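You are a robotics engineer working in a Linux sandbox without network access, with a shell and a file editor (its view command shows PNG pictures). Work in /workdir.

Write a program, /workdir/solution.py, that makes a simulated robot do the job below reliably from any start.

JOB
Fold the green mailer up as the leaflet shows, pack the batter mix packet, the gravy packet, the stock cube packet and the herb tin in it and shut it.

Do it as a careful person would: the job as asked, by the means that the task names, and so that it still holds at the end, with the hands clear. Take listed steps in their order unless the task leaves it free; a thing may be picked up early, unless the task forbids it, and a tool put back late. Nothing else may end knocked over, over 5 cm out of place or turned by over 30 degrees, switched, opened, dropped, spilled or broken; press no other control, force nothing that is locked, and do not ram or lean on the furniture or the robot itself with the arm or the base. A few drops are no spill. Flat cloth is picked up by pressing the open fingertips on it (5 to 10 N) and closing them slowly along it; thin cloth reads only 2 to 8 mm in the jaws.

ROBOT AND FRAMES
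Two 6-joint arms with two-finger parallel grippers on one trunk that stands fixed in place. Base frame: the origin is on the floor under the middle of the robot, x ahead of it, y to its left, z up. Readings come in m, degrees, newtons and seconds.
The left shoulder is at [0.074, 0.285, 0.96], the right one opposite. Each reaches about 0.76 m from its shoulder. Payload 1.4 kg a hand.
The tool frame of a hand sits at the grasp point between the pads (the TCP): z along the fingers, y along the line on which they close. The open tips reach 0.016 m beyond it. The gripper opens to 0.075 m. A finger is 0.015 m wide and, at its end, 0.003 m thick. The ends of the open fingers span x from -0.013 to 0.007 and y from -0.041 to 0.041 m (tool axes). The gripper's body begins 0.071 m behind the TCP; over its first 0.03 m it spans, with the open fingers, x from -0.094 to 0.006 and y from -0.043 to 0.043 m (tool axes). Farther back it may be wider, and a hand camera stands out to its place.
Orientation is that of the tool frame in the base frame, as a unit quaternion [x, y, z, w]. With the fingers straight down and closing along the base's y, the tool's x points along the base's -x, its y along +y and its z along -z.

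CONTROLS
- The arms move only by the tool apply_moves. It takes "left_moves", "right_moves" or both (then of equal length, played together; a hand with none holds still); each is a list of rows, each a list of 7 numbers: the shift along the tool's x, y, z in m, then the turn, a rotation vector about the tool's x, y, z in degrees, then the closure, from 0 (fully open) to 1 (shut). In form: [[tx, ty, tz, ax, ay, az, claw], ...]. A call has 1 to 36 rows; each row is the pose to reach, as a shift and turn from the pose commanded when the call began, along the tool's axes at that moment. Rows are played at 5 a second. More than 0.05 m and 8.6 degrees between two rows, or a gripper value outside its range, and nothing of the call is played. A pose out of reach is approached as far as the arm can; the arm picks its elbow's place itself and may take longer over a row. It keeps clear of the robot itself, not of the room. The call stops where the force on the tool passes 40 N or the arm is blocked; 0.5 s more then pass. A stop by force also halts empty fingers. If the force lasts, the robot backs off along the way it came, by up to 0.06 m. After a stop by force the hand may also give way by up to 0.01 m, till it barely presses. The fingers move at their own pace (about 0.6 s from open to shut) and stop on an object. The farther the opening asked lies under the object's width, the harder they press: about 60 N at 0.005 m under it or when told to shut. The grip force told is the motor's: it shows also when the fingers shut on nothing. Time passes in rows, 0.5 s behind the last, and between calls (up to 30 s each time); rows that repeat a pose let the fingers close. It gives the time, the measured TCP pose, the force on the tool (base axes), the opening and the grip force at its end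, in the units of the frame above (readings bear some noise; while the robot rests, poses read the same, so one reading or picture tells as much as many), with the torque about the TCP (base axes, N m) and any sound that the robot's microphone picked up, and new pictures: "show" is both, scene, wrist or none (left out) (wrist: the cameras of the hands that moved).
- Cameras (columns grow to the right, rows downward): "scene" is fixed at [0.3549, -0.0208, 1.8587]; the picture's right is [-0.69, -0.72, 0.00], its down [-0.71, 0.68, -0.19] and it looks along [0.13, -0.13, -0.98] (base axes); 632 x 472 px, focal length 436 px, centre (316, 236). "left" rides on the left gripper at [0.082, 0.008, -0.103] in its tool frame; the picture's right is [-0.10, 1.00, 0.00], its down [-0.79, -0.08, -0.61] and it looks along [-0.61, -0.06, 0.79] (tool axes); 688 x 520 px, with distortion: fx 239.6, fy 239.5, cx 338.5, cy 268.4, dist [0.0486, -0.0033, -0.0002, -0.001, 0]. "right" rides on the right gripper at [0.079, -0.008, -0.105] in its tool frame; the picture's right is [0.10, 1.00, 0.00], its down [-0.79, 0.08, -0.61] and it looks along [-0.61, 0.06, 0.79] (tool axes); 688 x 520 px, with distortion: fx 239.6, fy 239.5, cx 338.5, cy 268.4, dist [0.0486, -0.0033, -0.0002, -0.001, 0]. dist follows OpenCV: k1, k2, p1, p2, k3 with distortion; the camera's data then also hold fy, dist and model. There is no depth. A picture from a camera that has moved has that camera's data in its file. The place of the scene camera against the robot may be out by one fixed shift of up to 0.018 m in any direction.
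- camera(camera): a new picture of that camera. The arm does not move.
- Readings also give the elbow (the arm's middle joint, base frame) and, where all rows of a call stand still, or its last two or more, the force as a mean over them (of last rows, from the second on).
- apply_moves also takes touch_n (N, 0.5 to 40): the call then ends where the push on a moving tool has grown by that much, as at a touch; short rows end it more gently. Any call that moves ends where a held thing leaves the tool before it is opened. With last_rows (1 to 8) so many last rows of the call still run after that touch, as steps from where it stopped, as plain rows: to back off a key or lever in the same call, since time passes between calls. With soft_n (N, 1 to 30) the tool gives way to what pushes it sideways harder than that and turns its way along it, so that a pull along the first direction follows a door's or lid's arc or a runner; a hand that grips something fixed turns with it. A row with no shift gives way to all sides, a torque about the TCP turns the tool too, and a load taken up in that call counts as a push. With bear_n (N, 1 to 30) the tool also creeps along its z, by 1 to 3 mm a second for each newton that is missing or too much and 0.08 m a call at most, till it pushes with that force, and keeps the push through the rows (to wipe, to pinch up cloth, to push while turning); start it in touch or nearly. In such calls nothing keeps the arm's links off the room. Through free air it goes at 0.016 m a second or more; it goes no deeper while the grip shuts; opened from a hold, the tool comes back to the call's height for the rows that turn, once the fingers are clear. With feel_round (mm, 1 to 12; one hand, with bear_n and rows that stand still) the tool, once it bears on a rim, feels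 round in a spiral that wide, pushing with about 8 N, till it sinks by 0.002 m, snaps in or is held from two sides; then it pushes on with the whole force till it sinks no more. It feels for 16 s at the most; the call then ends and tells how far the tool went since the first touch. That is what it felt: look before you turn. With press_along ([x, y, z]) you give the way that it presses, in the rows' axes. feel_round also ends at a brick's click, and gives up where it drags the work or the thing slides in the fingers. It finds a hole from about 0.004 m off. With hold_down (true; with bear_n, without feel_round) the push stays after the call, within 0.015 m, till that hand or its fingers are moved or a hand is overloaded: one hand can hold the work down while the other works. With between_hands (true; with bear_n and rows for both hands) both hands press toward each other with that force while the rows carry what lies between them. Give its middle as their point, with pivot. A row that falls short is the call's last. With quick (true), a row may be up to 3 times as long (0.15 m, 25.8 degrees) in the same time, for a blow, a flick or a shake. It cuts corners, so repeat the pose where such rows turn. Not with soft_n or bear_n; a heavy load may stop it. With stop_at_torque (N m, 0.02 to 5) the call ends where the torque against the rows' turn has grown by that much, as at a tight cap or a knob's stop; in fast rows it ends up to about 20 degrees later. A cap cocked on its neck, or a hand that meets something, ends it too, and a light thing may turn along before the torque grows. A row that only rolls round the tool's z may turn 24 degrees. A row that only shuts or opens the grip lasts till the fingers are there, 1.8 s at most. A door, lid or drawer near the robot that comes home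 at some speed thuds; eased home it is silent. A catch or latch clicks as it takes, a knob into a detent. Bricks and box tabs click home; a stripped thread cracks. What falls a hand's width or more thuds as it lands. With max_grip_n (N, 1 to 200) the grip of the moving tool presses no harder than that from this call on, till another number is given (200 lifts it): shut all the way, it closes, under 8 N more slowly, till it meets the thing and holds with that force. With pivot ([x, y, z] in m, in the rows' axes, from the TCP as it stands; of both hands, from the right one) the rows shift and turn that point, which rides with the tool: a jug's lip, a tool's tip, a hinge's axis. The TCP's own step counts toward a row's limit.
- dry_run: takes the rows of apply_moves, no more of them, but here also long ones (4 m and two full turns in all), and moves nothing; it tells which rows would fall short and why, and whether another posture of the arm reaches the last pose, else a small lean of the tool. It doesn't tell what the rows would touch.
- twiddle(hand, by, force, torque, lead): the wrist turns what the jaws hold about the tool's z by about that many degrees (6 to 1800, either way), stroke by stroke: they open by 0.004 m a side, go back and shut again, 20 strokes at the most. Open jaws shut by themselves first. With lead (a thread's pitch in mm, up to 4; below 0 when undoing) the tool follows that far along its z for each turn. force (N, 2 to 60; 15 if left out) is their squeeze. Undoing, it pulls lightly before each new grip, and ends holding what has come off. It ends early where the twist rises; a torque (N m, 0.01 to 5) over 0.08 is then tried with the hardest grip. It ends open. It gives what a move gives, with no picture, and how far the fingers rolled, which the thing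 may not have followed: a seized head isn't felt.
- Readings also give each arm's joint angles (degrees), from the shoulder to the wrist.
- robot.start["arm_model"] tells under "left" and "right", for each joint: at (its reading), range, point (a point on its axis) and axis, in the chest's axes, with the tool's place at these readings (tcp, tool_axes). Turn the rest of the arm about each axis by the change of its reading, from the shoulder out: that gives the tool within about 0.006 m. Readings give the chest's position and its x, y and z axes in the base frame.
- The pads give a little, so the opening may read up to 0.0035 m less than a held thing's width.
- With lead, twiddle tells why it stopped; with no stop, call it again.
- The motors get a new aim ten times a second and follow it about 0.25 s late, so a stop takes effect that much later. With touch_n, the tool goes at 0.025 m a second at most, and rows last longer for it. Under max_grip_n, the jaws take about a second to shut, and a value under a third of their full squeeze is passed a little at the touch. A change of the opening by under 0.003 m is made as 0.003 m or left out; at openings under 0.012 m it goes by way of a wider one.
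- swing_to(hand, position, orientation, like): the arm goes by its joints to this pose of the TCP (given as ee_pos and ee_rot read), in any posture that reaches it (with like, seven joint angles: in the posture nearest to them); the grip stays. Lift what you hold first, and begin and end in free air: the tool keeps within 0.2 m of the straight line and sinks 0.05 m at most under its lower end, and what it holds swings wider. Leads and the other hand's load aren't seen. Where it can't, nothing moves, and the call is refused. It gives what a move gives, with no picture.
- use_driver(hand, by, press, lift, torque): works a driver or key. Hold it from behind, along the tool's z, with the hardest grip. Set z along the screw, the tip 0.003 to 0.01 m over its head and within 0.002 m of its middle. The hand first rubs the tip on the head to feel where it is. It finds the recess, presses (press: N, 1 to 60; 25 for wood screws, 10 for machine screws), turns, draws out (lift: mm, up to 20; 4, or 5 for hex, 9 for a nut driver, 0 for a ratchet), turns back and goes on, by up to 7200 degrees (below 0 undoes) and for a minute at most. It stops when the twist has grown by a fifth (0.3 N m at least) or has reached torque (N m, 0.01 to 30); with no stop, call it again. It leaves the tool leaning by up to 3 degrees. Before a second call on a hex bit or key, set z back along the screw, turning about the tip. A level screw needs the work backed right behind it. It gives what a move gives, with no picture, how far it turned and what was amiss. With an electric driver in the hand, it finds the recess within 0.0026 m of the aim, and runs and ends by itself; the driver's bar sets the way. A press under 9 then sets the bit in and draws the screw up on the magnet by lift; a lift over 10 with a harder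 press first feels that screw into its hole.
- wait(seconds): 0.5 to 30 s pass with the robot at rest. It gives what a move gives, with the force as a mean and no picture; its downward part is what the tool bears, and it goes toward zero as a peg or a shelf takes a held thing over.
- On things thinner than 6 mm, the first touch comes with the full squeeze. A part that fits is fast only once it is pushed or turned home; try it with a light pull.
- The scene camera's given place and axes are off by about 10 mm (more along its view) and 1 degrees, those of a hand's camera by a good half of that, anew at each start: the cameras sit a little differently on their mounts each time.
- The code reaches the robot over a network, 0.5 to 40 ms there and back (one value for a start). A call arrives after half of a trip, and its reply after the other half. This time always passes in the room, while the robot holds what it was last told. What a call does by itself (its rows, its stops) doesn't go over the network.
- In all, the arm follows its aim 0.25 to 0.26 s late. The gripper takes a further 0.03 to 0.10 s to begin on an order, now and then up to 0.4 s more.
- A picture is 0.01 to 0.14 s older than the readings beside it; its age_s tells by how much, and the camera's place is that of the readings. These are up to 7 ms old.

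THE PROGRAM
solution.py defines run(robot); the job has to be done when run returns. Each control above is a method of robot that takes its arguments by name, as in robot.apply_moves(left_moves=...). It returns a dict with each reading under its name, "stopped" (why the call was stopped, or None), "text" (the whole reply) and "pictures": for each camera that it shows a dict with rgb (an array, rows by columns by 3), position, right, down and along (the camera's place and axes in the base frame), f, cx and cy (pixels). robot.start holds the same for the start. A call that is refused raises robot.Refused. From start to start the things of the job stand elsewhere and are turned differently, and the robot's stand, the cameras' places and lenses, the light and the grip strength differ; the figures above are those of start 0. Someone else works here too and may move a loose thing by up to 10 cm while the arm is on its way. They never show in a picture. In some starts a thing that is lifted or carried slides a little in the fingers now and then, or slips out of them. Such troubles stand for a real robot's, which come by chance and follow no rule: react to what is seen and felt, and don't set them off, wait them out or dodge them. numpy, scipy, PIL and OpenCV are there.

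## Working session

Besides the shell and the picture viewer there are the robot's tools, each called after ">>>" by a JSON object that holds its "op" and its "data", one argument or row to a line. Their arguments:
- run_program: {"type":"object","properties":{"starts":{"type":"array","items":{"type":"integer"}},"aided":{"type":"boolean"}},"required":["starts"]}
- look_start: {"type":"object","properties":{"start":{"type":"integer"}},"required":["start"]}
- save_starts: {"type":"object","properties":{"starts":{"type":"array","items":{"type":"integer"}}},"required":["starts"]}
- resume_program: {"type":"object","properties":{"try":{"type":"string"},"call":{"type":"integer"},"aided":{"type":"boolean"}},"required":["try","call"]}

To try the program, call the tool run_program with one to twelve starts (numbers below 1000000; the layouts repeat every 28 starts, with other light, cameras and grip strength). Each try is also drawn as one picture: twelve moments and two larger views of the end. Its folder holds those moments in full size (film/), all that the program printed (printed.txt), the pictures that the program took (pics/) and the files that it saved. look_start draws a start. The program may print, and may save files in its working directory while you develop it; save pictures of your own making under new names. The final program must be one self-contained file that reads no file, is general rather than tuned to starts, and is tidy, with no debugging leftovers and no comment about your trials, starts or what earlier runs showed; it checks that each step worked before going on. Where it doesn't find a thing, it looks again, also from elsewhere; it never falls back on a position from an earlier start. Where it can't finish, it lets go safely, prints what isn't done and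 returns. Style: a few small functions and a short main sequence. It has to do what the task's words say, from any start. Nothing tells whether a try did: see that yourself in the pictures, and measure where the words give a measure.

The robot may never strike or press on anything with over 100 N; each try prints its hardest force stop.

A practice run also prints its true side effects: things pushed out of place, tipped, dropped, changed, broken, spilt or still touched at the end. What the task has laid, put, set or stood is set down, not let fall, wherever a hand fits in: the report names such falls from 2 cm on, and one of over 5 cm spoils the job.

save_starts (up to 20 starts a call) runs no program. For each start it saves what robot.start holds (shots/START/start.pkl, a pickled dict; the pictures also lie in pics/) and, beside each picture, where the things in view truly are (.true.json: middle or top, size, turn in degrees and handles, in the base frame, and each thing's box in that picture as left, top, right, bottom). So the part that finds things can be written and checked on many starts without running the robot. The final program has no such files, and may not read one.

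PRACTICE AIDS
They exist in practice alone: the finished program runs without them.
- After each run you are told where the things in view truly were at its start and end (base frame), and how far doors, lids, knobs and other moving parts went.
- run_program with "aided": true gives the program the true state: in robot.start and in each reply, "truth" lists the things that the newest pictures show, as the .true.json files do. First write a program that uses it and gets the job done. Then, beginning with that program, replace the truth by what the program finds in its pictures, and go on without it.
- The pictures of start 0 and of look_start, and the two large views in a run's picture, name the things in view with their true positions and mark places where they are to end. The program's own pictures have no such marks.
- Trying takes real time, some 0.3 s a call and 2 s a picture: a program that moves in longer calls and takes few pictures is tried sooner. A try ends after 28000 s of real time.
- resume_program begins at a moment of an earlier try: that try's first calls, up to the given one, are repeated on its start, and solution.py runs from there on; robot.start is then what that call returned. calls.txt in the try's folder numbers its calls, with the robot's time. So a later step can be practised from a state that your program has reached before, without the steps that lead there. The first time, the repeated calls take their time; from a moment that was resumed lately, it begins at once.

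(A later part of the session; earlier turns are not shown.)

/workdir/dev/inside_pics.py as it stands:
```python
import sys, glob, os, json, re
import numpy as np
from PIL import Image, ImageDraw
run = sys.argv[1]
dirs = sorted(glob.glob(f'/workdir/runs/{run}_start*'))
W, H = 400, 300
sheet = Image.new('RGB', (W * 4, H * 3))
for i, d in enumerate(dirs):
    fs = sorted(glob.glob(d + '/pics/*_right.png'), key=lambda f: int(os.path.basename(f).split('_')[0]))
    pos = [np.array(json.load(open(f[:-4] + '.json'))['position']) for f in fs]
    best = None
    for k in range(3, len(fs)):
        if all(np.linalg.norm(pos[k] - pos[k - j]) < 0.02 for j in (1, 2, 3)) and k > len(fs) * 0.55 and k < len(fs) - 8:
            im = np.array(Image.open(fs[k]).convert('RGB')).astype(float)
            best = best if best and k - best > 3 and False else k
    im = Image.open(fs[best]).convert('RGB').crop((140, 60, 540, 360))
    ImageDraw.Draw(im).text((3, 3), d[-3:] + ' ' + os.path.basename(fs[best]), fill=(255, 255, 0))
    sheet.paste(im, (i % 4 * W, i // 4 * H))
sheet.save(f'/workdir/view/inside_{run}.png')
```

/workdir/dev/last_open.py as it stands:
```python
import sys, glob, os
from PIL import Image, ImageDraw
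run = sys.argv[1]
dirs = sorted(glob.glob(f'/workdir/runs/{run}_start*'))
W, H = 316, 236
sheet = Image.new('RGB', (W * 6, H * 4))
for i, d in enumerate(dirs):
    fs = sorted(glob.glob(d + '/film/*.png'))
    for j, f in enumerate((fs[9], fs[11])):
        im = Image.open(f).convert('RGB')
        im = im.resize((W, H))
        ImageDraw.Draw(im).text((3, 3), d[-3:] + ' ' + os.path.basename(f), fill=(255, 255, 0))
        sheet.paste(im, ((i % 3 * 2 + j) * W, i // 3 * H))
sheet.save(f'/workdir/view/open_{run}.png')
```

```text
truly, parts that move: green mailer right front ear turns from 90 (shut) to 0 (open) degrees: -0 at the start, -58.3 to 155.4 on the way, 89.6 at the end; green mailer right wall top turns from 90 (shut) to 0 (open) degrees: 0 at the start, 0 to 99.4 on the way, 84 at the end; green mailer right inner wall turns from 90 (shut) to 0 (open) degrees: 0 at the start, 0 to 109.8 on the way, 95.3 at the end; green mailer right outer wall turns from 90 (shut) to 0 (open) degrees: 0 at the start, 0 to 90.4 on the way, 89.6 at the end; green mailer front wall turns from 90 (shut) to 0 (open) degrees: 0 at the start, 0 to 156.5 on the way, 89.2 at the end; green mailer right back ear turns from 90 (shut) to 0 (open) degrees: 0 at the start, -66.1 to 151.7 on the way, 89.6 at the end; green mailer back wall turns from 90 (shut) to 0 (open) degrees: -0 at the start, -0 to 159.3 on the way, 91.2 at the end; green mailer right lid wing turns from 90 (shut) to 0 (open) degrees: 0 at the start, -0.1 to 155.8 on the way, 89.9 at the end
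Stopped in pack_item: the gravy packet didn't get to its place
The mailer is folded, packed and shut.

start 209: the program ran to its end; ended at 1326 s after 987 calls; force stops 0; side effects: none; picture: runs/151_start209/film.png
truly, at the start (base frame, m): green mailer middle [0.454, 0.107, 0.741], turned -37.0 degrees; batter mix packet middle [0.509, -0.339, 0.755], turned 94.0 degrees; green mailer inside top [0.457, 0.11, 0.743], turned -37.0 degrees; gravy packet middle [0.583, -0.337, 0.754], turned 89.0 degrees; stock cube packet middle [0.657, -0.336, 0.753], turned 93.0 degrees; herb tin middle [0.731, -0.334, 0.754], turned 88.0 degrees; green mailer left front ear middle [0.288, 0.111, 0.741], turned to -0.0 degrees (shut 90.0, open 0.0); green mailer front wall middle [0.394, 0.029, 0.741], turned to 0.0 degrees (shut 90.0, open 0.0); green mailer left outer wall middle [0.342, 0.193, 0.741], turned to 0.0 degrees (shut 90.0, open 0.0); green mailer left wall top middle [0.314, 0.215, 0.741], turned to 0.0 degrees (shut 90.0, open 0.0); green mailer left inner wall middle [0.286, 0.236, 0.741], turned to 0.0 degrees (shut 90.0, open 0.0); green mailer right front ear middle [0.502, -0.052, 0.741], turned to -0.0 degrees (shut 90.0, open 0.0); green mailer left back ear middle [0.407, 0.267, 0.741], turned to 0.0 degrees (shut 90.0, open 0.0); green mailer back wall middle [0.515, 0.186, 0.741], turned to -0.0 degrees (shut 90.0, open 0.0); green mailer right outer wall middle [0.566, 0.022, 0.741], turned to 0.0 degrees (shut 90.0, open 0.0); small steel tray middle [0.617, -0.336, 0.746], turned 91.0 degrees
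truly, at the end (base frame, m): green mailer left wall top middle [0.39, 0.29, 0.807], turned to 83.3 degrees (shut 90.0, open 0.0); green mailer left outer wall middle [0.39, 0.293, 0.774], turned to 89.6 degrees (shut 90.0, open 0.0); green mailer left lid wing middle [0.389, 0.281, 0.78], turned to 89.7 degrees (shut 90.0, open 0.0); green mailer left inner wall middle [0.39, 0.286, 0.775], turned to 96.1 degrees (shut 90.0, open 0.0); green mailer right wall top middle [0.39, 0.079, 0.807], turned to 85.4 degrees (shut 90.0, open 0.0); green mailer right outer wall middle [0.39, 0.076, 0.774], turned to 89.6 degrees (shut 90.0, open 0.0); green mailer right inner wall middle [0.39, 0.083, 0.775], turned to 94.0 degrees (shut 90.0, open 0.0); green mailer right lid wing middle [0.39, 0.089, 0.78], turned to 92.9 degrees (shut 90.0, open 0.0); green mailer lid middle [0.39, 0.184, 0.804], turned to 90.9 degrees (shut 90.0, open 0.0); green mailer front wall middle [0.323, 0.184, 0.774], turned to 89.2 degrees (shut 90.0, open 0.0); green mailer tuck flap middle [0.326, 0.184, 0.773], turned to 88.8 degrees (shut 90.0, open 0.0); green mailer back wall middle [0.456, 0.184, 0.774], turned to 91.2 degrees (shut 90.0, open 0.0); small steel tray middle [0.616, -0.336, 0.746], turned 91.0 degrees
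truly, parts that move: green mailer left front ear turns from 90 (shut) to 0 (open) degrees: -0 at the start, -46.4 to 157.5 on the way, 89.6 at the end; green mailer front wall turns from 90 (shut) to 0 (open) degrees: 0 at the start, 0 to 151.7 on the way, 89.2 at the end; green mailer left outer wall turns from 90 (shut) to 0 (open) degrees: 0 at the start, 0 to 90.4 on the way, 89.6 at the end; green mailer left wall top turns from 90 (shut) to 0 (open) degrees: 0 at the start, 0 to 98.4 on the way, 83.3 at the end; green mailer left inner wall turns from 90 (shut) to 0 (open) degrees: 0 at the start, 0 to 98 on the way, 96.1 at the end; green mailer right front ear turns from 90 (shut) to 0 (open) degrees: -0 at the start, -46.4 to 157.6 on the way, 89.6 at the end; green mailer left back ear turns from 90 (shut) to 0 (open) degrees: 0 at the start, -29.2 to 157.8 on the way, 89.6 at the end; green mailer back wall turns from 90 (shut) to 0 (open) degrees: -0 at the start, -0 to 148.5 on the way, 91.2 at the end
The mailer is folded, packed and shut.

start 210: the program ran to its end; ended at 1405 s after 1009 calls; force stops 0; side effects: none; picture: runs/151_start210/film.png
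truly, at the start (base frame, m): green mailer middle [0.293, 0.234, 0.741], turned -116.0 degrees; batter mix packet middle [0.46, -0.14, 0.755], turned 11.0 degrees; green mailer inside top [0.297, 0.232, 0.743], turned -116.0 degrees; gravy packet middle [0.471, -0.213, 0.754], turned 6.0 degrees; stock cube packet middle [0.481, -0.287, 0.753], turned 10.0 degrees; herb tin middle [0.491, -0.36, 0.754], turned 5.0 degrees; green mailer right back ear middle [0.322, 0.07, 0.741], turned to 0.0 degrees (shut 90.0, open 0.0); green mailer right outer wall middle [0.232, 0.107, 0.741], turned to 0.0 degrees (shut 90.0, open 0.0); green mailer right wall top middle [0.216, 0.075, 0.741], turned to 0.0 degrees (shut 90.0, open 0.0); green mailer back wall middle [0.383, 0.191, 0.741], turned to -0.0 degrees (shut 90.0, open 0.0); green mailer right lid wing middle [0.418, 0.039, 0.741], turned to 0.0 degrees (shut 90.0, open 0.0); green mailer right inner wall middle [0.201, 0.043, 0.741], turned to 0.0 degrees (shut 90.0, open 0.0); green mailer lid middle [0.47, 0.148, 0.741], turned to 0.0 degrees (shut 90.0, open 0.0); green mailer right front ear middle [0.147, 0.156, 0.741], turned to -0.0 degrees (shut 90.0, open 0.0); pot stand frame middle [0.455, -0.665, 0.749], turned -90.0 degrees; green mailer front wall middle [0.205, 0.277, 0.741], turned to 0.0 degrees (shut 90.0, open 0.0)
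truly, at the end (base frame, m): green mailer middle [0.398, 0.179, 0.741], turned -89.0 degrees; green mailer left wall top middle [0.395, 0.284, 0.807], turned to 80.2 degrees (shut 90.0, open 0.0); green mailer left outer wall middle [0.395, 0.288, 0.774], turned to 89.7 degrees (shut 90.0, open 0.0); green mailer left lid wing middle [0.395, 0.277, 0.78], turned to 89.1 degrees (shut 90.0, open 0.0); green mailer left inner wall middle [0.395, 0.281, 0.776], turned to 99.1 degrees (shut 90.0, open 0.0); green mailer right wall top middle [0.401, 0.074, 0.807], turned to 89.3 degrees (shut 90.0, open 0.0); green mailer right outer wall middle [0.401, 0.071, 0.774], turned to 89.6 degrees (shut 90.0, open 0.0); green mailer right inner wall middle [0.401, 0.078, 0.775], turned to 90.0 degrees (shut 90.0, open 0.0); green mailer right lid wing middle [0.4, 0.083, 0.78], turned to 92.5 degrees (shut 90.0, open 0.0); green mailer lid middle [0.398, 0.179, 0.804], turned to 90.9 degrees (shut 90.0, open 0.0); green mailer front wall middle [0.331, 0.178, 0.774], turned to 89.2 degrees (shut 90.0, open 0.0); green mailer tuck flap middle [0.334, 0.178, 0.773], turned to 88.8 degrees (shut 90.0, open 0.0); green mailer back wall middle [0.464, 0.181, 0.774], turned to 91.2 degrees (shut 90.0, open 0.0); small steel tray middle [0.475, -0.247, 0.746], turned 8.0 degrees; leaflet middle [0.785, 0.254, 0.873], turned -77.0 degrees
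truly, parts that move: green mailer right back ear turns from 90 (shut) to 0 (open) degrees: 0 at the start, -40.4 to 153.7 on the way, 90 at the end; green mailer right outer wall turns from 90 (shut) to 0 (open) degrees: 0 at the start, -0.3 to 90.4 on the way, 89.6 at the end; green mailer right wall top turns from 90 (shut) to 0 (open) degrees: 0 at the start, 0 to 92.3 on the way, 89.3 at the end; green mailer back wall turns from 90 (shut) to 0 (open) degrees: -0 at the start, -0 to 151.7 on the way, 91.2 at the end; green mailer right lid wing turns from 90 (shut) to 0 (open) degrees: 0 at the start, 0 to 159.9 on the way, 92.5 at the end; green mailer right inner wall turns from 90 (shut) to 0 (open) degrees: 0 at the start, 0 to 105.6 on the way, 90 at the end; green mailer lid turns from 90 (shut) to 0 (open) degrees: 0 at the start, -6.9 to 90.9 on the way, 90.9 at the end; green mailer right front ear turns from 90 (shut) to 0 (open) degrees: -0 at the start, -28.1 to 156.6 on the way, 89.6 at the end
The mailer is folded, packed and shut.

start 211: the program ran to its end; ended at 1235 s after 910 calls; force stops 0; side effects: none; picture: runs/151_start211/film.png
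truly, at the start (base frame, m): green mailer middle [0.352, 0.235, 0.741], turned -93.0 degrees; batter mix packet middle [0.256, -0.169, 0.755], turned 54.0 degrees; green mailer inside top [0.356, 0.235, 0.743], turned -93.0 degrees; gravy packet middle [0.313, -0.216, 0.754], turned 49.0 degrees; stock cube packet middle [0.37, -0.263, 0.753], turned 53.0 degrees; herb tin middle [0.428, -0.31, 0.754], turned 48.0 degrees; small steel tray middle [0.339, -0.238, 0.746], turned 51.0 degrees; green mailer right outer wall middle [0.345, 0.094, 0.741], turned to 0.0 degrees (shut 90.0, open 0.0); green mailer right front ear middle [0.248, 0.105, 0.741], turned to -0.0 degrees (shut 90.0, open 0.0); green mailer right wall top middle [0.343, 0.059, 0.741], turned to 0.0 degrees (shut 90.0, open 0.0); green mailer right inner wall middle [0.341, 0.023, 0.741], turned to 0.0 degrees (shut 90.0, open 0.0); green mailer front wall middle [0.253, 0.24, 0.741], turned to 0.0 degrees (shut 90.0, open 0.0); green mailer right back ear middle [0.443, 0.096, 0.741], turned to 0.0 degrees (shut 90.0, open 0.0); green mailer back wall middle [0.451, 0.23, 0.741], turned to -0.0 degrees (shut 90.0, open 0.0); green mailer right lid wing middle [0.543, 0.104, 0.741], turned to 0.0 degrees (shut 90.0, open 0.0); green mailer left front ear middle [0.261, 0.375, 0.741], turned to -0.0 degrees (shut 90.0, open 0.0)
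truly, at the end (base frame, m): green mailer left wall top middle [0.385, 0.292, 0.807], turned to 80.1 degrees (shut 90.0, open 0.0); green mailer left outer wall middle [0.385, 0.295, 0.774], turned to 89.7 degrees (shut 90.0, open 0.0); green mailer left lid wing middle [0.385, 0.284, 0.78], turned to 89.1 degrees (shut 90.0, open 0.0); green mailer left inner wall middle [0.385, 0.288, 0.776], turned to 99.2 degrees (shut 90.0, open 0.0); green mailer right wall top middle [0.392, 0.081, 0.806], turned to 93.8 degrees (shut 90.0, open 0.0); green mailer right outer wall middle [0.392, 0.078, 0.774], turned to 89.6 degrees (shut 90.0, open 0.0); green mailer right lid wing middle [0.391, 0.089, 0.78], turned to 89.4 degrees (shut 90.0, open 0.0); green mailer right inner wall middle [0.392, 0.085, 0.774], turned to 85.5 degrees (shut 90.0, open 0.0); green mailer lid middle [0.389, 0.187, 0.804], turned to 90.9 degrees (shut 90.0, open 0.0); green mailer front wall middle [0.321, 0.184, 0.774], turned to 89.2 degrees (shut 90.0, open 0.0); green mailer tuck flap middle [0.324, 0.184, 0.773], turned to 88.8 degrees (shut 90.0, open 0.0); small steel tray middle [0.34, -0.238, 0.746], turned 51.0 degrees; green mailer back wall middle [0.454, 0.189, 0.774], turned to 91.2 degrees (shut 90.0, open 0.0)
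truly, parts that move: green mailer right outer wall turns from 90 (shut) to 0 (open) degrees: 0 at the start, -0.1 to 90.4 on the way, 89.6 at the end; green mailer right front ear turns from 90 (shut) to 0 (open) degrees: -0 at the start, -48.2 to 161.2 on the way, 89.6 at the end; green mailer right wall top turns from 90 (shut) to 0 (open) degrees: 0 at the start, 0 to 98.1 on the way, 93.8 at the end; green mailer right inner wall turns from 90 (shut) to 0 (open) degrees: 0 at the start, 0 to 99.4 on the way, 85.5 at the end; green mailer front wall turns from 90 (shut) to 0 (open) degrees: 0 at the start, 0 to 152.2 on the way, 89.2 at the end; green mailer right back ear turns from 90 (shut) to 0 (open) degrees: 0 at the start, -40.3 to 157.4 on the way, 90.1 at the end; green mailer back wall turns from 90 (shut) to 0 (open) degrees: -0 at the start, -0 to 151.6 on the way, 91.2 at the end; green mailer right lid wing turns from 90 (shut) to 0 (open) degrees: 0 at the start, 0 to 155.4 on the way, 89.4 at the end
The mailer is folded, packed and shut.

start 212: the program ran to its end; ended at 1268 s after 929 calls; force stops 0; side effects: none; picture: runs/151_start212/film.png
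truly, at the start (base frame, m): green mailer middle [0.331, 0.18, 0.741], turned -143.0 degrees; batter mix packet middle [0.404, -0.259, 0.755], turned 94.0 degrees; green mailer inside top [0.333, 0.177, 0.743], turned -143.0 degrees; gravy packet middle [0.478, -0.258, 0.754], turned 89.0 degrees; stock cube packet middle [0.552, -0.256, 0.753], turned 93.0 degrees; herb tin middle [0.626, -0.255, 0.754], turned 88.0 degrees; green mailer right back ear middle [0.281, 0.021, 0.741], turned to 0.0 degrees (shut 90.0, open 0.0); green mailer right outer wall middle [0.218, 0.096, 0.741], turned to -0.0 degrees (shut 90.0, open 0.0); green mailer right wall top middle [0.189, 0.075, 0.741], turned to -0.0 degrees (shut 90.0, open 0.0); green mailer right inner wall middle [0.16, 0.054, 0.741], turned to -0.0 degrees (shut 90.0, open 0.0); green mailer back wall middle [0.39, 0.1, 0.741], turned to -0.0 degrees (shut 90.0, open 0.0); green mailer right lid wing middle [0.351, -0.051, 0.741], turned to 0.0 degrees (shut 90.0, open 0.0); green mailer right front ear middle [0.164, 0.178, 0.741], turned to -0.0 degrees (shut 90.0, open 0.0); green mailer lid middle [0.448, 0.022, 0.741], turned to 0.0 degrees (shut 90.0, open 0.0); green mailer front wall middle [0.272, 0.259, 0.741], turned to 0.0 degrees (shut 90.0, open 0.0); green mailer left back ear middle [0.498, 0.182, 0.741], turned to 0.0 degrees (shut 90.0, open 0.0)
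truly, at the end (base frame, m): green mailer middle [0.392, 0.182, 0.741], turned -90.0 degrees; green mailer left wall top middle [0.391, 0.287, 0.807], turned to 83.2 degrees (shut 90.0, open 0.0); green mailer left outer wall middle [0.391, 0.291, 0.774], turned to 89.6 degrees (shut 90.0, open 0.0); green mailer left lid wing middle [0.391, 0.279, 0.78], turned to 89.1 degrees (shut 90.0, open 0.0); green mailer left inner wall middle [0.391, 0.283, 0.775], turned to 96.1 degrees (shut 90.0, open 0.0); green mailer right wall top middle [0.392, 0.077, 0.807], turned to 90.3 degrees (shut 90.0, open 0.0); green mailer right outer wall middle [0.392, 0.074, 0.774], turned to 89.6 degrees (shut 90.0, open 0.0); green mailer right inner wall middle [0.392, 0.081, 0.774], turned to 89.1 degrees (shut 90.0, open 0.0); green mailer right lid wing middle [0.392, 0.087, 0.78], turned to 93.8 degrees (shut 90.0, open 0.0); green mailer lid middle [0.392, 0.182, 0.804], turned to 90.9 degrees (shut 90.0, open 0.0); green mailer front wall middle [0.325, 0.182, 0.774], turned to 89.2 degrees (shut 90.0, open 0.0); green mailer tuck flap middle [0.328, 0.182, 0.773], turned to 88.8 degrees (shut 90.0, open 0.0); green mailer back wall middle [0.457, 0.182, 0.774], turned to 91.2 degrees (shut 90.0, open 0.0); small steel tray middle [0.512, -0.257, 0.746], turned 91.0 degrees
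truly, parts that move: green mailer right back ear turns from 90 (shut) to 0 (open) degrees: 0 at the start, -37.5 to 155.6 on the way, 90 at the end; green mailer right outer wall turns from 90 (shut) to 0 (open) degrees: -0 at the start, -0 to 90.4 on the way, 89.6 at the end; green mailer right wall top turns from 90 (shut) to 0 (open) degrees: -0 at the start, -0.3 to 99.5 on the way, 90.3 at the end; green mailer right inner wall turns from 90 (shut) to 0 (open) degrees: -0 at the start, -0.2 to 110.3 on the way, 89.1 at the end; green mailer back wall turns from 90 (shut) to 0 (open) degrees: -0 at the start, -0.1 to 150.9 on the way, 91.2 at the end; green mailer right lid wing turns from 90 (shut) to 0 (open) degrees: 0 at the start, 0 to 162.6 on the way, 93.8 at the end; green mailer right front ear turns from 90 (shut) to 0 (open) degrees: -0 at the start, -56.8 to 160.2 on the way, 89.6 at the end; green mailer lid turns from 90 (shut) to 0 (open) degrees: 0 at the start, -6.7 to 90.9 on the way, 90.9 at the end
The mailer is folded, packed and shut.

start 213: the program ran to its end; ended at 1244 s after 922 calls; force stops 0; side effects: none; picture: runs/151_start213/film.png
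truly, at the start (base frame, m): green mailer middle [0.301, 0.131, 0.741], turned -76.0 degrees; batter mix packet middle [0.6, -0.206, 0.755], turned -87.0 degrees; green mailer inside top [0.304, 0.132, 0.743], turned -76.0 degrees; gravy packet middle [0.526, -0.206, 0.754], turned -92.0 degrees; stock cube packet middle [0.452, -0.206, 0.753], turned -88.0 degrees; herb tin middle [0.378, -0.206, 0.754], turned -93.0 degrees; green mailer right outer wall middle [0.335, -0.005, 0.741], turned to 0.0 degrees (shut 90.0, open 0.0); green mailer right wall top middle [0.343, -0.04, 0.741], turned to 0.0 degrees (shut 90.0, open 0.0); green mailer right back ear middle [0.428, 0.024, 0.741], turned to 0.0 degrees (shut 90.0, open 0.0); green mailer back wall middle [0.397, 0.155, 0.741], turned to -0.0 degrees (shut 90.0, open 0.0); green mailer right front ear middle [0.238, -0.023, 0.741], turned to -0.0 degrees (shut 90.0, open 0.0); green mailer front wall middle [0.205, 0.107, 0.741], turned to 0.0 degrees (shut 90.0, open 0.0); green mailer right inner wall middle [0.352, -0.075, 0.741], turned to 0.0 degrees (shut 90.0, open 0.0); pot stand frame middle [0.455, -0.615, 0.749], turned -90.0 degrees; green mailer right lid wing middle [0.522, 0.062, 0.741], turned to 0.0 degrees (shut 90.0, open 0.0); green mailer lid middle [0.491, 0.179, 0.741], turned to 0.0 degrees (shut 90.0, open 0.0)
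truly, at the end (base frame, m): green mailer left wall top middle [0.375, 0.301, 0.807], turned to 83.7 degrees (shut 90.0, open 0.0); green mailer left outer wall middle [0.375, 0.304, 0.774], turned to 89.6 degrees (shut 90.0, open 0.0); green mailer left lid wing middle [0.376, 0.293, 0.78], turned to 89.3 degrees (shut 90.0, open 0.0); green mailer left inner wall middle [0.376, 0.297, 0.775], turned to 95.6 degrees (shut 90.0, open 0.0); green mailer right wall top middle [0.392, 0.091, 0.806], turned to 93.3 degrees (shut 90.0, open 0.0); green mailer right outer wall middle [0.392, 0.088, 0.774], turned to 89.6 degrees (shut 90.0, open 0.0); green mailer right inner wall middle [0.391, 0.095, 0.774], turned to 86.0 degrees (shut 90.0, open 0.0); green mailer right lid wing middle [0.391, 0.1, 0.78], turned to 91.9 degrees (shut 90.0, open 0.0); green mailer lid middle [0.384, 0.196, 0.804], turned to 90.9 degrees (shut 90.0, open 0.0); green mailer front wall middle [0.317, 0.191, 0.774], turned to 89.2 degrees (shut 90.0, open 0.0); green mailer tuck flap middle [0.32, 0.191, 0.773], turned to 88.8 degrees (shut 90.0, open 0.0); green mailer back wall middle [0.449, 0.201, 0.774], turned to 91.2 degrees (shut 90.0, open 0.0); small steel tray middle [0.494, -0.206, 0.746], turned -90.0 degrees
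truly, parts that move: green mailer right outer wall turns from 90 (shut) to 0 (open) degrees: 0 at the start, 0 to 90.4 on the way, 89.6 at the end; green mailer right wall top turns from 90 (shut) to 0 (open) degrees: 0 at the start, 0 to 98.3 on the way, 93.3 at the end; green mailer right back ear turns from 90 (shut) to 0 (open) degrees: 0 at the start, -50.1 to 156.2 on the way, 90 at the end; green mailer back wall turns from 90 (shut) to 0 (open) degrees: -0 at the start, -0 to 154.5 on the way, 91.2 at the end; green mailer right front ear turns from 90 (shut) to 0 (open) degrees: -0 at the start, -59.2 to 156.8 on the way, 89.6 at the end; green mailer front wall turns from 90 (shut) to 0 (open) degrees: 0 at the start, 0 to 156.1 on the way, 89.2 at the end; green mailer right inner wall turns from 90 (shut) to 0 (open) degrees: 0 at the start, 0 to 101.3 on the way, 86 at the end; green mailer right lid wing turns from 90 (shut) to 0 (open) degrees: 0 at the start, 0 to 159.7 on the way, 91.9 at the end
The mailer is folded, packed and shut.

start 214: the program ran to its end; ended at 1313 s after 958 calls; force stops 0; side effects: none; picture: runs/151_start214/film.png
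truly, at the start (base frame, m): green mailer middle [0.372, 0.208, 0.741], turned -85.0 degrees; batter mix packet middle [0.574, -0.131, 0.755], turned -86.0 degrees; green mailer inside top [0.376, 0.209, 0.743], turned -85.0 degrees; gravy packet middle [0.5, -0.132, 0.754], turned -91.0 degrees; stock cube packet middle [0.426, -0.133, 0.753], turned -87.0 degrees; herb tin middle [0.352, -0.134, 0.754], turned -92.0 degrees; green mailer right front ear middle [0.287, 0.065, 0.741], turned to -0.0 degrees (shut 90.0, open 0.0); green mailer front wall middle [0.274, 0.199, 0.741], turned to 0.0 degrees (shut 90.0, open 0.0); green mailer right outer wall middle [0.385, 0.068, 0.741], turned to 0.0 degrees (shut 90.0, open 0.0); green mailer right wall top middle [0.388, 0.032, 0.741], turned to 0.0 degrees (shut 90.0, open 0.0); green mailer right inner wall middle [0.391, -0.003, 0.741], turned to 0.0 degrees (shut 90.0, open 0.0); green mailer right back ear middle [0.482, 0.083, 0.741], turned to 0.0 degrees (shut 90.0, open 0.0); green mailer back wall middle [0.471, 0.217, 0.741], turned to -0.0 degrees (shut 90.0, open 0.0); pot stand frame middle [0.455, -0.665, 0.749], turned -90.0 degrees; green mailer left front ear middle [0.263, 0.334, 0.741], turned to -0.0 degrees (shut 90.0, open 0.0); green mailer left outer wall middle [0.36, 0.349, 0.741], turned to 0.0 degrees (shut 90.0, open 0.0)
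truly, at the end (base frame, m): green mailer left wall top middle [0.379, 0.277, 0.807], turned to 82.3 degrees (shut 90.0, open 0.0); green mailer left outer wall middle [0.38, 0.28, 0.774], turned to 89.6 degrees (shut 90.0, open 0.0); green mailer left lid wing middle [0.379, 0.269, 0.78], turned to 89.1 degrees (shut 90.0, open 0.0); green mailer left inner wall middle [0.379, 0.273, 0.775], turned to 97.0 degrees (shut 90.0, open 0.0); green mailer right wall top middle [0.369, 0.067, 0.807], turned to 79.8 degrees (shut 90.0, open 0.0); green mailer right outer wall middle [0.369, 0.064, 0.774], turned to 89.7 degrees (shut 90.0, open 0.0); green mailer right inner wall middle [0.369, 0.071, 0.776], turned to 99.5 degrees (shut 90.0, open 0.0); green mailer right lid wing middle [0.369, 0.075, 0.78], turned to 89.6 degrees (shut 90.0, open 0.0); green mailer lid middle [0.374, 0.172, 0.804], turned to 90.9 degrees (shut 90.0, open 0.0); green mailer front wall middle [0.307, 0.175, 0.774], turned to 89.2 degrees (shut 90.0, open 0.0); green mailer tuck flap middle [0.31, 0.175, 0.773], turned to 88.7 degrees (shut 90.0, open 0.0); small steel tray middle [0.466, -0.132, 0.746], turned -89.0 degrees; green mailer back wall middle [0.44, 0.169, 0.774], turned to 91.2 degrees (shut 90.0, open 0.0)
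truly, parts that move: green mailer right front ear turns from 90 (shut) to 0 (open) degrees: -0 at the start, -55.2 to 156.6 on the way, 89.6 at the end; green mailer front wall turns from 90 (shut) to 0 (open) degrees: 0 at the start, 0 to 154.6 on the way, 89.2 at the end; green mailer right outer wall turns from 90 (shut) to 0 (open) degrees: 0 at the start, 0 to 90.4 on the way, 89.7 at the end; green mailer right wall top turns from 90 (shut) to 0 (open) degrees: 0 at the start, -0.2 to 91.9 on the way, 79.8 at the end; green mailer right inner wall turns from 90 (shut) to 0 (open) degrees: 0 at the start, -0.1 to 104.3 on the way, 99.5 at the end; green mailer right back ear turns from 90 (shut) to 0 (open) degrees: 0 at the start, -45.7 to 152.4 on the way, 89.7 at the end; green mailer back wall turns from 90 (shut) to 0 (open) degrees: -0 at the start, -0 to 153.3 on the way, 91.2 at the end; green mailer left front ear turns from 90 (shut) to 0 (open) degrees: -0 at the start, -56.9 to 157.4 on the way, 89.6 at the end
The mailer is folded, packed and shut.

start 215: the program ran to its end; ended at 1340 s after 992 calls; force stops 0; side effects: none; picture: runs/151_start215/film.png
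truly, at the start (base frame, m): green mailer middle [0.291, 0.134, 0.741], turned -63.0 degrees; batter mix packet middle [0.263, -0.238, 0.755], turned 90.0 degrees; green mailer inside top [0.295, 0.136, 0.743], turned -63.0 degrees; gravy packet middle [0.337, -0.242, 0.754], turned 85.0 degrees; stock cube packet middle [0.411, -0.245, 0.753], turned 89.0 degrees; herb tin middle [0.485, -0.249, 0.754], turned 84.0 degrees; small steel tray middle [0.371, -0.243, 0.746], turned 87.0 degrees; green mailer right front ear middle [0.265, -0.031, 0.741], turned to -0.0 degrees (shut 90.0, open 0.0); green mailer right outer wall middle [0.355, 0.008, 0.741], turned to 0.0 degrees (shut 90.0, open 0.0); green mailer front wall middle [0.203, 0.089, 0.741], turned to 0.0 degrees (shut 90.0, open 0.0); green mailer right wall top middle [0.371, -0.024, 0.741], turned to 0.0 degrees (shut 90.0, open 0.0); green mailer right inner wall middle [0.388, -0.055, 0.741], turned to 0.0 degrees (shut 90.0, open 0.0); green mailer right back ear middle [0.439, 0.058, 0.741], turned to 0.0 degrees (shut 90.0, open 0.0); green mailer back wall middle [0.379, 0.179, 0.741], turned to -0.0 degrees (shut 90.0, open 0.0); green mailer left front ear middle [0.143, 0.21, 0.741], turned to -0.0 degrees (shut 90.0, open 0.0); green mailer left outer wall middle [0.227, 0.26, 0.741], turned to 0.0 degrees (shut 90.0, open 0.0)
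truly, at the end (base frame, m): green mailer left wall top middle [0.387, 0.305, 0.807], turned to 81.7 degrees (shut 90.0, open 0.0); green mailer left outer wall middle [0.387, 0.309, 0.774], turned to 89.6 degrees (shut 90.0, open 0.0); green mailer left lid wing middle [0.387, 0.297, 0.78], turned to 89.1 degrees (shut 90.0, open 0.0); green mailer left inner wall middle [0.387, 0.301, 0.775], turned to 97.6 degrees (shut 90.0, open 0.0); green mailer right wall top middle [0.399, 0.095, 0.807], turned to 82.5 degrees (shut 90.0, open 0.0); green mailer right outer wall middle [0.399, 0.092, 0.774], turned to 89.6 degrees (shut 90.0, open 0.0); green mailer right inner wall middle [0.399, 0.099, 0.775], turned to 96.8 degrees (shut 90.0, open 0.0); green mailer right lid wing middle [0.398, 0.103, 0.78], turned to 90.3 degrees (shut 90.0, open 0.0); green mailer lid middle [0.393, 0.2, 0.804], turned to 90.9 degrees (shut 90.0, open 0.0); green mailer front wall middle [0.326, 0.197, 0.774], turned to 89.2 degrees (shut 90.0, open 0.0); green mailer tuck flap middle [0.329, 0.197, 0.773], turned to 88.8 degrees (shut 90.0, open 0.0); green mailer back wall middle [0.459, 0.204, 0.774], turned to 91.2 degrees (shut 90.0, open 0.0); small steel tray middle [0.371, -0.243, 0.746], turned 87.0 degrees
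truly, parts that move: green mailer right front ear turns from 90 (shut) to 0 (open) degrees: -0 at the start, -57.1 to 157.4 on the way, 89.6 at the end; green mailer right outer wall turns from 90 (shut) to 0 (open) degrees: 0 at the start, -0.1 to 90.4 on the way, 89.6 at the end; green mailer front wall turns from 90 (shut) to 0 (open) degrees: 0 at the start, 0 to 155.8 on the way, 89.2 at the end; green mailer right wall top turns from 90 (shut) to 0 (open) degrees: 0 at the start, -0.9 to 98.2 on the way, 82.5 at the end; green mailer right inner wall turns from 90 (shut) to 0 (open) degrees: 0 at the start, -0.7 to 100 on the way, 96.8 at the end; green mailer right back ear turns from 90 (shut) to 0 (open) degrees: 0 at the start, -51.7 to 154.8 on the way, 89.6 at the end; green mailer back wall turns from 90 (shut) to 0 (open) degrees: -0 at the start, -0 to 155 on the way, 91.2 at the end; green mailer left front ear turns from 90 (shut) to 0 (open) degrees: -0 at the start, -61 to 156 on the way, 89.6 at the end
The mailer is folded, packed and shut.

start 216: the program ran to its end; ended at 1376 s after 1012 calls; force stops 0; side effects: none; picture: runs/151_start216/film.png
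truly, at the start (base frame, m): green mailer middle [0.34, 0.195, 0.741], turned -93.0 degrees; batter mix packet middle [0.244, -0.121, 0.755], turned -1.0 degrees; green mailer inside top [0.344, 0.195, 0.743], turned -93.0 degrees; gravy packet middle [0.239, -0.195, 0.754], turned -7.0 degrees; stock cube packet middle [0.233, -0.269, 0.753], turned -2.0 degrees; herb tin middle [0.227, -0.343, 0.754], turned -8.0 degrees; small steel tray middle [0.236, -0.229, 0.746], turned -5.0 degrees; green mailer right front ear middle [0.235, 0.066, 0.741], turned to -0.0 degrees (shut 90.0, open 0.0); green mailer right outer wall middle [0.333, 0.054, 0.741], turned to 0.0 degrees (shut 90.0, open 0.0); green mailer right wall top middle [0.331, 0.019, 0.741], turned to 0.0 degrees (shut 90.0, open 0.0); green mailer front wall middle [0.242, 0.201, 0.741], turned to 0.0 degrees (shut 90.0, open 0.0); green mailer right inner wall middle [0.329, -0.017, 0.741], turned to 0.0 degrees (shut 90.0, open 0.0); green mailer right back ear middle [0.431, 0.055, 0.741], turned to 0.0 degrees (shut 90.0, open 0.0); green mailer back wall middle [0.439, 0.19, 0.741], turned to -0.0 degrees (shut 90.0, open 0.0); green mailer left front ear middle [0.25, 0.335, 0.741], turned to -0.0 degrees (shut 90.0, open 0.0); green mailer left outer wall middle [0.348, 0.336, 0.741], turned to 0.0 degrees (shut 90.0, open 0.0)
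truly, at the end (base frame, m): green mailer left wall top middle [0.372, 0.295, 0.807], turned to 81.2 degrees (shut 90.0, open 0.0); green mailer left outer wall middle [0.372, 0.298, 0.774], turned to 89.6 degrees (shut 90.0, open 0.0); green mailer left lid wing middle [0.372, 0.287, 0.78], turned to 89.3 degrees (shut 90.0, open 0.0); green mailer left inner wall middle [0.372, 0.291, 0.776], turned to 98.1 degrees (shut 90.0, open 0.0); green mailer right wall top middle [0.383, 0.085, 0.807], turned to 83.1 degrees (shut 90.0, open 0.0); green mailer right outer wall middle [0.383, 0.081, 0.774], turned to 89.6 degrees (shut 90.0, open 0.0); green mailer right lid wing middle [0.382, 0.092, 0.78], turned to 89.1 degrees (shut 90.0, open 0.0); green mailer right inner wall middle [0.383, 0.088, 0.775], turned to 96.2 degrees (shut 90.0, open 0.0); green mailer lid middle [0.378, 0.19, 0.804], turned to 90.9 degrees (shut 90.0, open 0.0); green mailer front wall middle [0.311, 0.186, 0.774], turned to 89.2 degrees (shut 90.0, open 0.0); green mailer tuck flap middle [0.314, 0.186, 0.773], turned to 88.8 degrees (shut 90.0, open 0.0); green mailer back wall middle [0.443, 0.193, 0.774], turned to 91.2 degrees (shut 90.0, open 0.0); small steel tray middle [0.236, -0.229, 0.746], turned -4.0 degrees
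truly, parts that move: green mailer right front ear turns from 90 (shut) to 0 (open) degrees: -0 at the start, -56.4 to 155.4 on the way, 89.6 at the end; green mailer right outer wall turns from 90 (shut) to 0 (open) degrees: 0 at the start, 0 to 90.4 on the way, 89.6 at the end; green mailer right wall top turns from 90 (shut) to 0 (open) degrees: 0 at the start, 0 to 98 on the way, 83.1 at the end; green mailer front wall turns from 90 (shut) to 0 (open) degrees: 0 at the start, 0 to 155 on the way, 89.2 at the end; green mailer right inner wall turns from 90 (shut) to 0 (open) degrees: 0 at the start, 0 to 102.7 on the way, 96.2 at the end; green mailer right back ear turns from 90 (shut) to 0 (open) degrees: 0 at the start, -40.6 to 154.8 on the way, 89.6 at the end; green mailer back wall turns from 90 (shut) to 0 (open) degrees: -0 at the start, -0 to 151.7 on the way, 91.2 at the end; green mailer left front ear turns from 90 (shut) to 0 (open) degrees: -0 at the start, -58.1 to 157.5 on the way, 89.6 at the end
The mailer is folded, packed and shut.

start 217: the program ran to its end; ended at 685 s after 501 calls; force stops 0; side effects: none; picture: runs/151_start217/film.png
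truly, at the start (base frame, m): green mailer middle [0.414, 0.092, 0.741], turned -101.0 degrees; batter mix packet middle [0.533, -0.244, 0.755], turned -33.0 degrees; green mailer inside top [0.418, 0.091, 0.743], turned -101.0 degrees; gravy packet middle [0.489, -0.304, 0.754], turned -38.0 degrees; stock cube packet middle [0.445, -0.363, 0.753], turned -34.0 degrees; herb tin middle [0.401, -0.423, 0.754], turned -39.0 degrees; green mailer right front ear middle [0.291, -0.021, 0.741], turned to -0.0 degrees (shut 90.0, open 0.0); green mailer right outer wall middle [0.386, -0.046, 0.741], turned to 0.0 degrees (shut 90.0, open 0.0); green mailer right wall top middle [0.378, -0.081, 0.741], turned to 0.0 degrees (shut 90.0, open 0.0); green mailer front wall middle [0.317, 0.112, 0.741], turned to 0.0 degrees (shut 90.0, open 0.0); green mailer right inner wall middle [0.371, -0.116, 0.741], turned to 0.0 degrees (shut 90.0, open 0.0); green mailer right back ear middle [0.483, -0.06, 0.741], turned to 0.0 degrees (shut 90.0, open 0.0); green mailer back wall middle [0.511, 0.072, 0.741], turned to -0.0 degrees (shut 90.0, open 0.0); green mailer left front ear middle [0.345, 0.243, 0.741], turned to -0.0 degrees (shut 90.0, open 0.0); green mailer left outer wall middle [0.442, 0.23, 0.741], turned to 0.0 degrees (shut 90.0, open 0.0); green mailer right lid wing middle [0.583, -0.067, 0.741], turned to 0.0 degrees (shut 90.0, open 0.0)
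truly, at the end (base frame, m): green mailer middle [0.371, 0.18, 0.741], turned -87.0 degrees; batter mix packet middle [0.533, -0.244, 0.755], turned -33.0 degrees; green mailer inside top [0.375, 0.18, 0.743], turned -87.0 degrees; gravy packet middle [0.489, -0.304, 0.754], turned -38.0 degrees; stock cube packet middle [0.445, -0.363, 0.753], turned -34.0 degrees; herb tin middle [0.401, -0.423, 0.754], turned -39.0 degrees; green mailer left front ear middle [0.329, 0.282, 0.772], turned to 90.6 degrees (shut 90.0, open 0.0); green mailer left lid wing middle [0.426, 0.303, 0.873], turned to 20.2 degrees (shut 90.0, open 0.0); green mailer front wall middle [0.305, 0.176, 0.774], turned to 90.6 degrees (shut 90.0, open 0.0); green mailer left back ear middle [0.402, 0.288, 0.773], turned to 88.3 degrees (shut 90.0, open 0.0); green mailer right wall top middle [0.378, 0.075, 0.807], turned to 84.3 degrees (shut 90.0, open 0.0); green mailer left outer wall middle [0.363, 0.321, 0.742], turned to 0.5 degrees (shut 90.0, open 0.0); green mailer right lid wing middle [0.448, 0.063, 0.873], turned to 0.6 degrees (shut 90.0, open 0.0); green mailer lid middle [0.441, 0.184, 0.871], turned to -0.2 degrees (shut 90.0, open 0.0); green mailer right front ear middle [0.342, 0.073, 0.772], turned to 89.6 degrees (shut 90.0, open 0.0); green mailer left wall top middle [0.361, 0.356, 0.742], turned to -0.0 degrees (shut 90.0, open 0.0)
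truly, parts that move: green mailer right front ear turns from 90 (shut) to 0 (open) degrees: -0 at the start, -42.8 to 158.6 on the way, 89.6 at the end; green mailer right outer wall turns from 90 (shut) to 0 (open) degrees: 0 at the start, 0 to 90.4 on the way, 89.6 at the end; green mailer right wall top turns from 90 (shut) to 0 (open) degrees: 0 at the start, -0.6 to 98.5 on the way, 84.3 at the end; green mailer front wall turns from 90 (shut) to 0 (open) degrees: 0 at the start, 0 to 150.8 on the way, 90.6 at the end; green mailer right inner wall turns from 90 (shut) to 0 (open) degrees: 0 at the start, -0.4 to 96 on the way, 95.1 at the end; green mailer right back ear turns from 90 (shut) to 0 (open) degrees: 0 at the start, -47.3 to 161.7 on the way, 89.7 at the end; green mailer back wall turns from 90 (shut) to 0 (open) degrees: -0 at the start, -0 to 153.8 on the way, 88.7 at the end; green mailer left front ear turns from 90 (shut) to 0 (open) degrees: -0 at the start, -42.8 to 157.8 on the way, 90.6 at the end
Gave up (crease side didn't work). Not done: fold the side walls; pack the packets and the tin; fold the lid's wings; fold the tuck flap and shut the lid
```

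```bash
cd /workdir; python3 dev/inside_pics.py 151; python3 dev/last_open.py 151
```

```text
Traceback (most recent call last):
  File "/workdir/dev/inside_pics.py", line 16, in <module>
    im = Image.open(fs[best]).convert('RGB').crop((140, 60, 540, 360))
                    ~~^^^^^^
TypeError: list indices must be integers or slices, not NoneType
```

View /workdir/runs/151_start217/film.png

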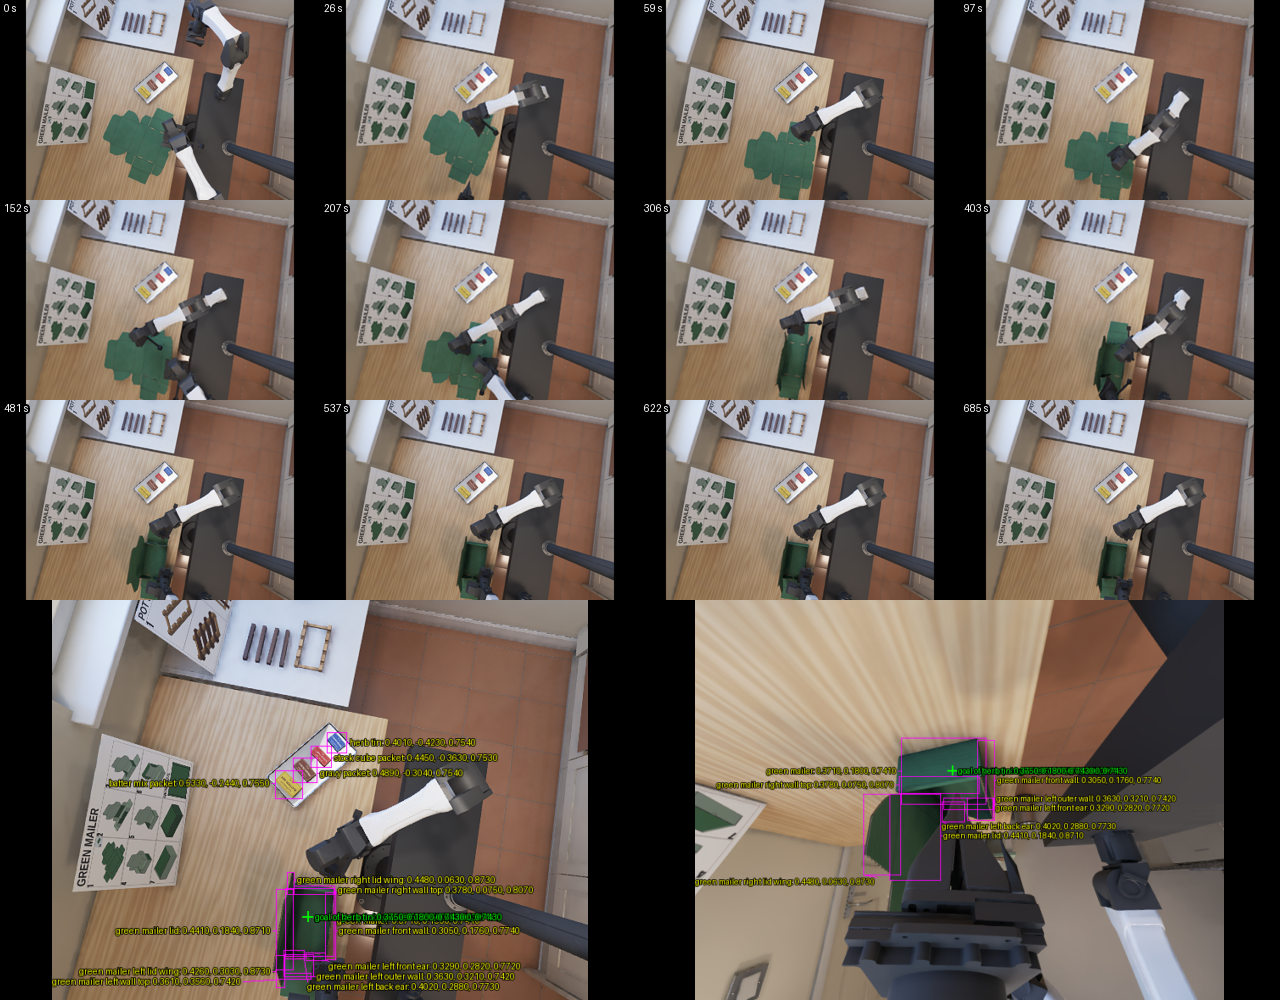

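```bash
cd /workdir; ls runs/151_start217/pics | grep png | tail -42 | paste -sd' '; grep -n "camera\|wait" runs/151_start217/calls.txt | tail -42 | cut -d: -f2 | paste -sd'|'; ls dev | paste -sd' '
```

```text
248_scene.png 249_left.png 250_right.png 252_left.png 259_right.png 281_right.png 300_left.png 303_scene.png 304_left.png 305_right.png 307_right.png 313_left.png 333_left.png 352_right.png 355_scene.png 356_left.png 357_right.png 359_left.png 365_right.png 384_scene.png 385_right.png 387_right.png 396_scene.png 397_right.png 399_right.png 430_scene.png 431_right.png 433_right.png 452_scene.png 453_right.png 455_right.png 473_scene.png 474_right.png 476_right.png 494_scene.png 495_right.png 497_right.png 515_scene.png 516_right.png 518_right.png 536_scene.png 537_right.png
226 327.3 s camera|243 345.8 s wait|247 354.1 s camera|258 366.9 s wait|265 374.4 s camera|268 381.8 s camera|269 381.8 s camera|270 381.8 s camera|272 384.6 s camera|278 393.2 s camera|293 409.8 s wait|297 415.6 s camera|308 428.5 s wait|315 436.0 s camera|318 440.9 s camera|319 440.9 s camera|320 440.9 s camera|322 447.3 s camera|328 456.8 s camera|346 481.0 s camera|347 481.0 s camera|349 484.8 s camera|358 495.3 s camera|359 495.3 s camera|361 499.3 s camera|391 537.1 s camera|392 537.1 s camera|394 541.5 s camera|412 565.5 s camera|413 565.6 s camera|415 569.7 s camera|433 593.5 s camera|434 593.5 s camera|436 597.7 s camera|454 621.6 s camera|455 621.6 s camera|457 625.7 s camera|475 649.8 s camera|476 649.8 s camera|478 654.0 s camera|496 678.5 s camera|497 678.5 s camera
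__pycache__ allf.py areas.py b2.sh best.pkl boxm.py brief.sh build.sh cam.py capfit.py caps.pkl cmplook.py col.py core.py cover.py cover2.py dry.pkl e1.py e151.py ed.py errfit.py evalook.py findtest.py fit0.py fnd.py grasps.py inbox.py inside_pics.py items.py jl.py kin.py last_open.py layouts.pkl lib.py lid.txt loctest.py mk.sh mock.py mock2.py mont.py names.py ops.py packchk.py packmc.py pk.txt plan.py poses.pkl refine.py relook.py seg.sh sh2.sh sh3.sh show.sh slidechk.py snaps.py st.py sum.sh sweep.py t1.py t2.py t3.py t4.py tints.pkl vis.py wrap.py x201.py x201b.py x201c.py
```

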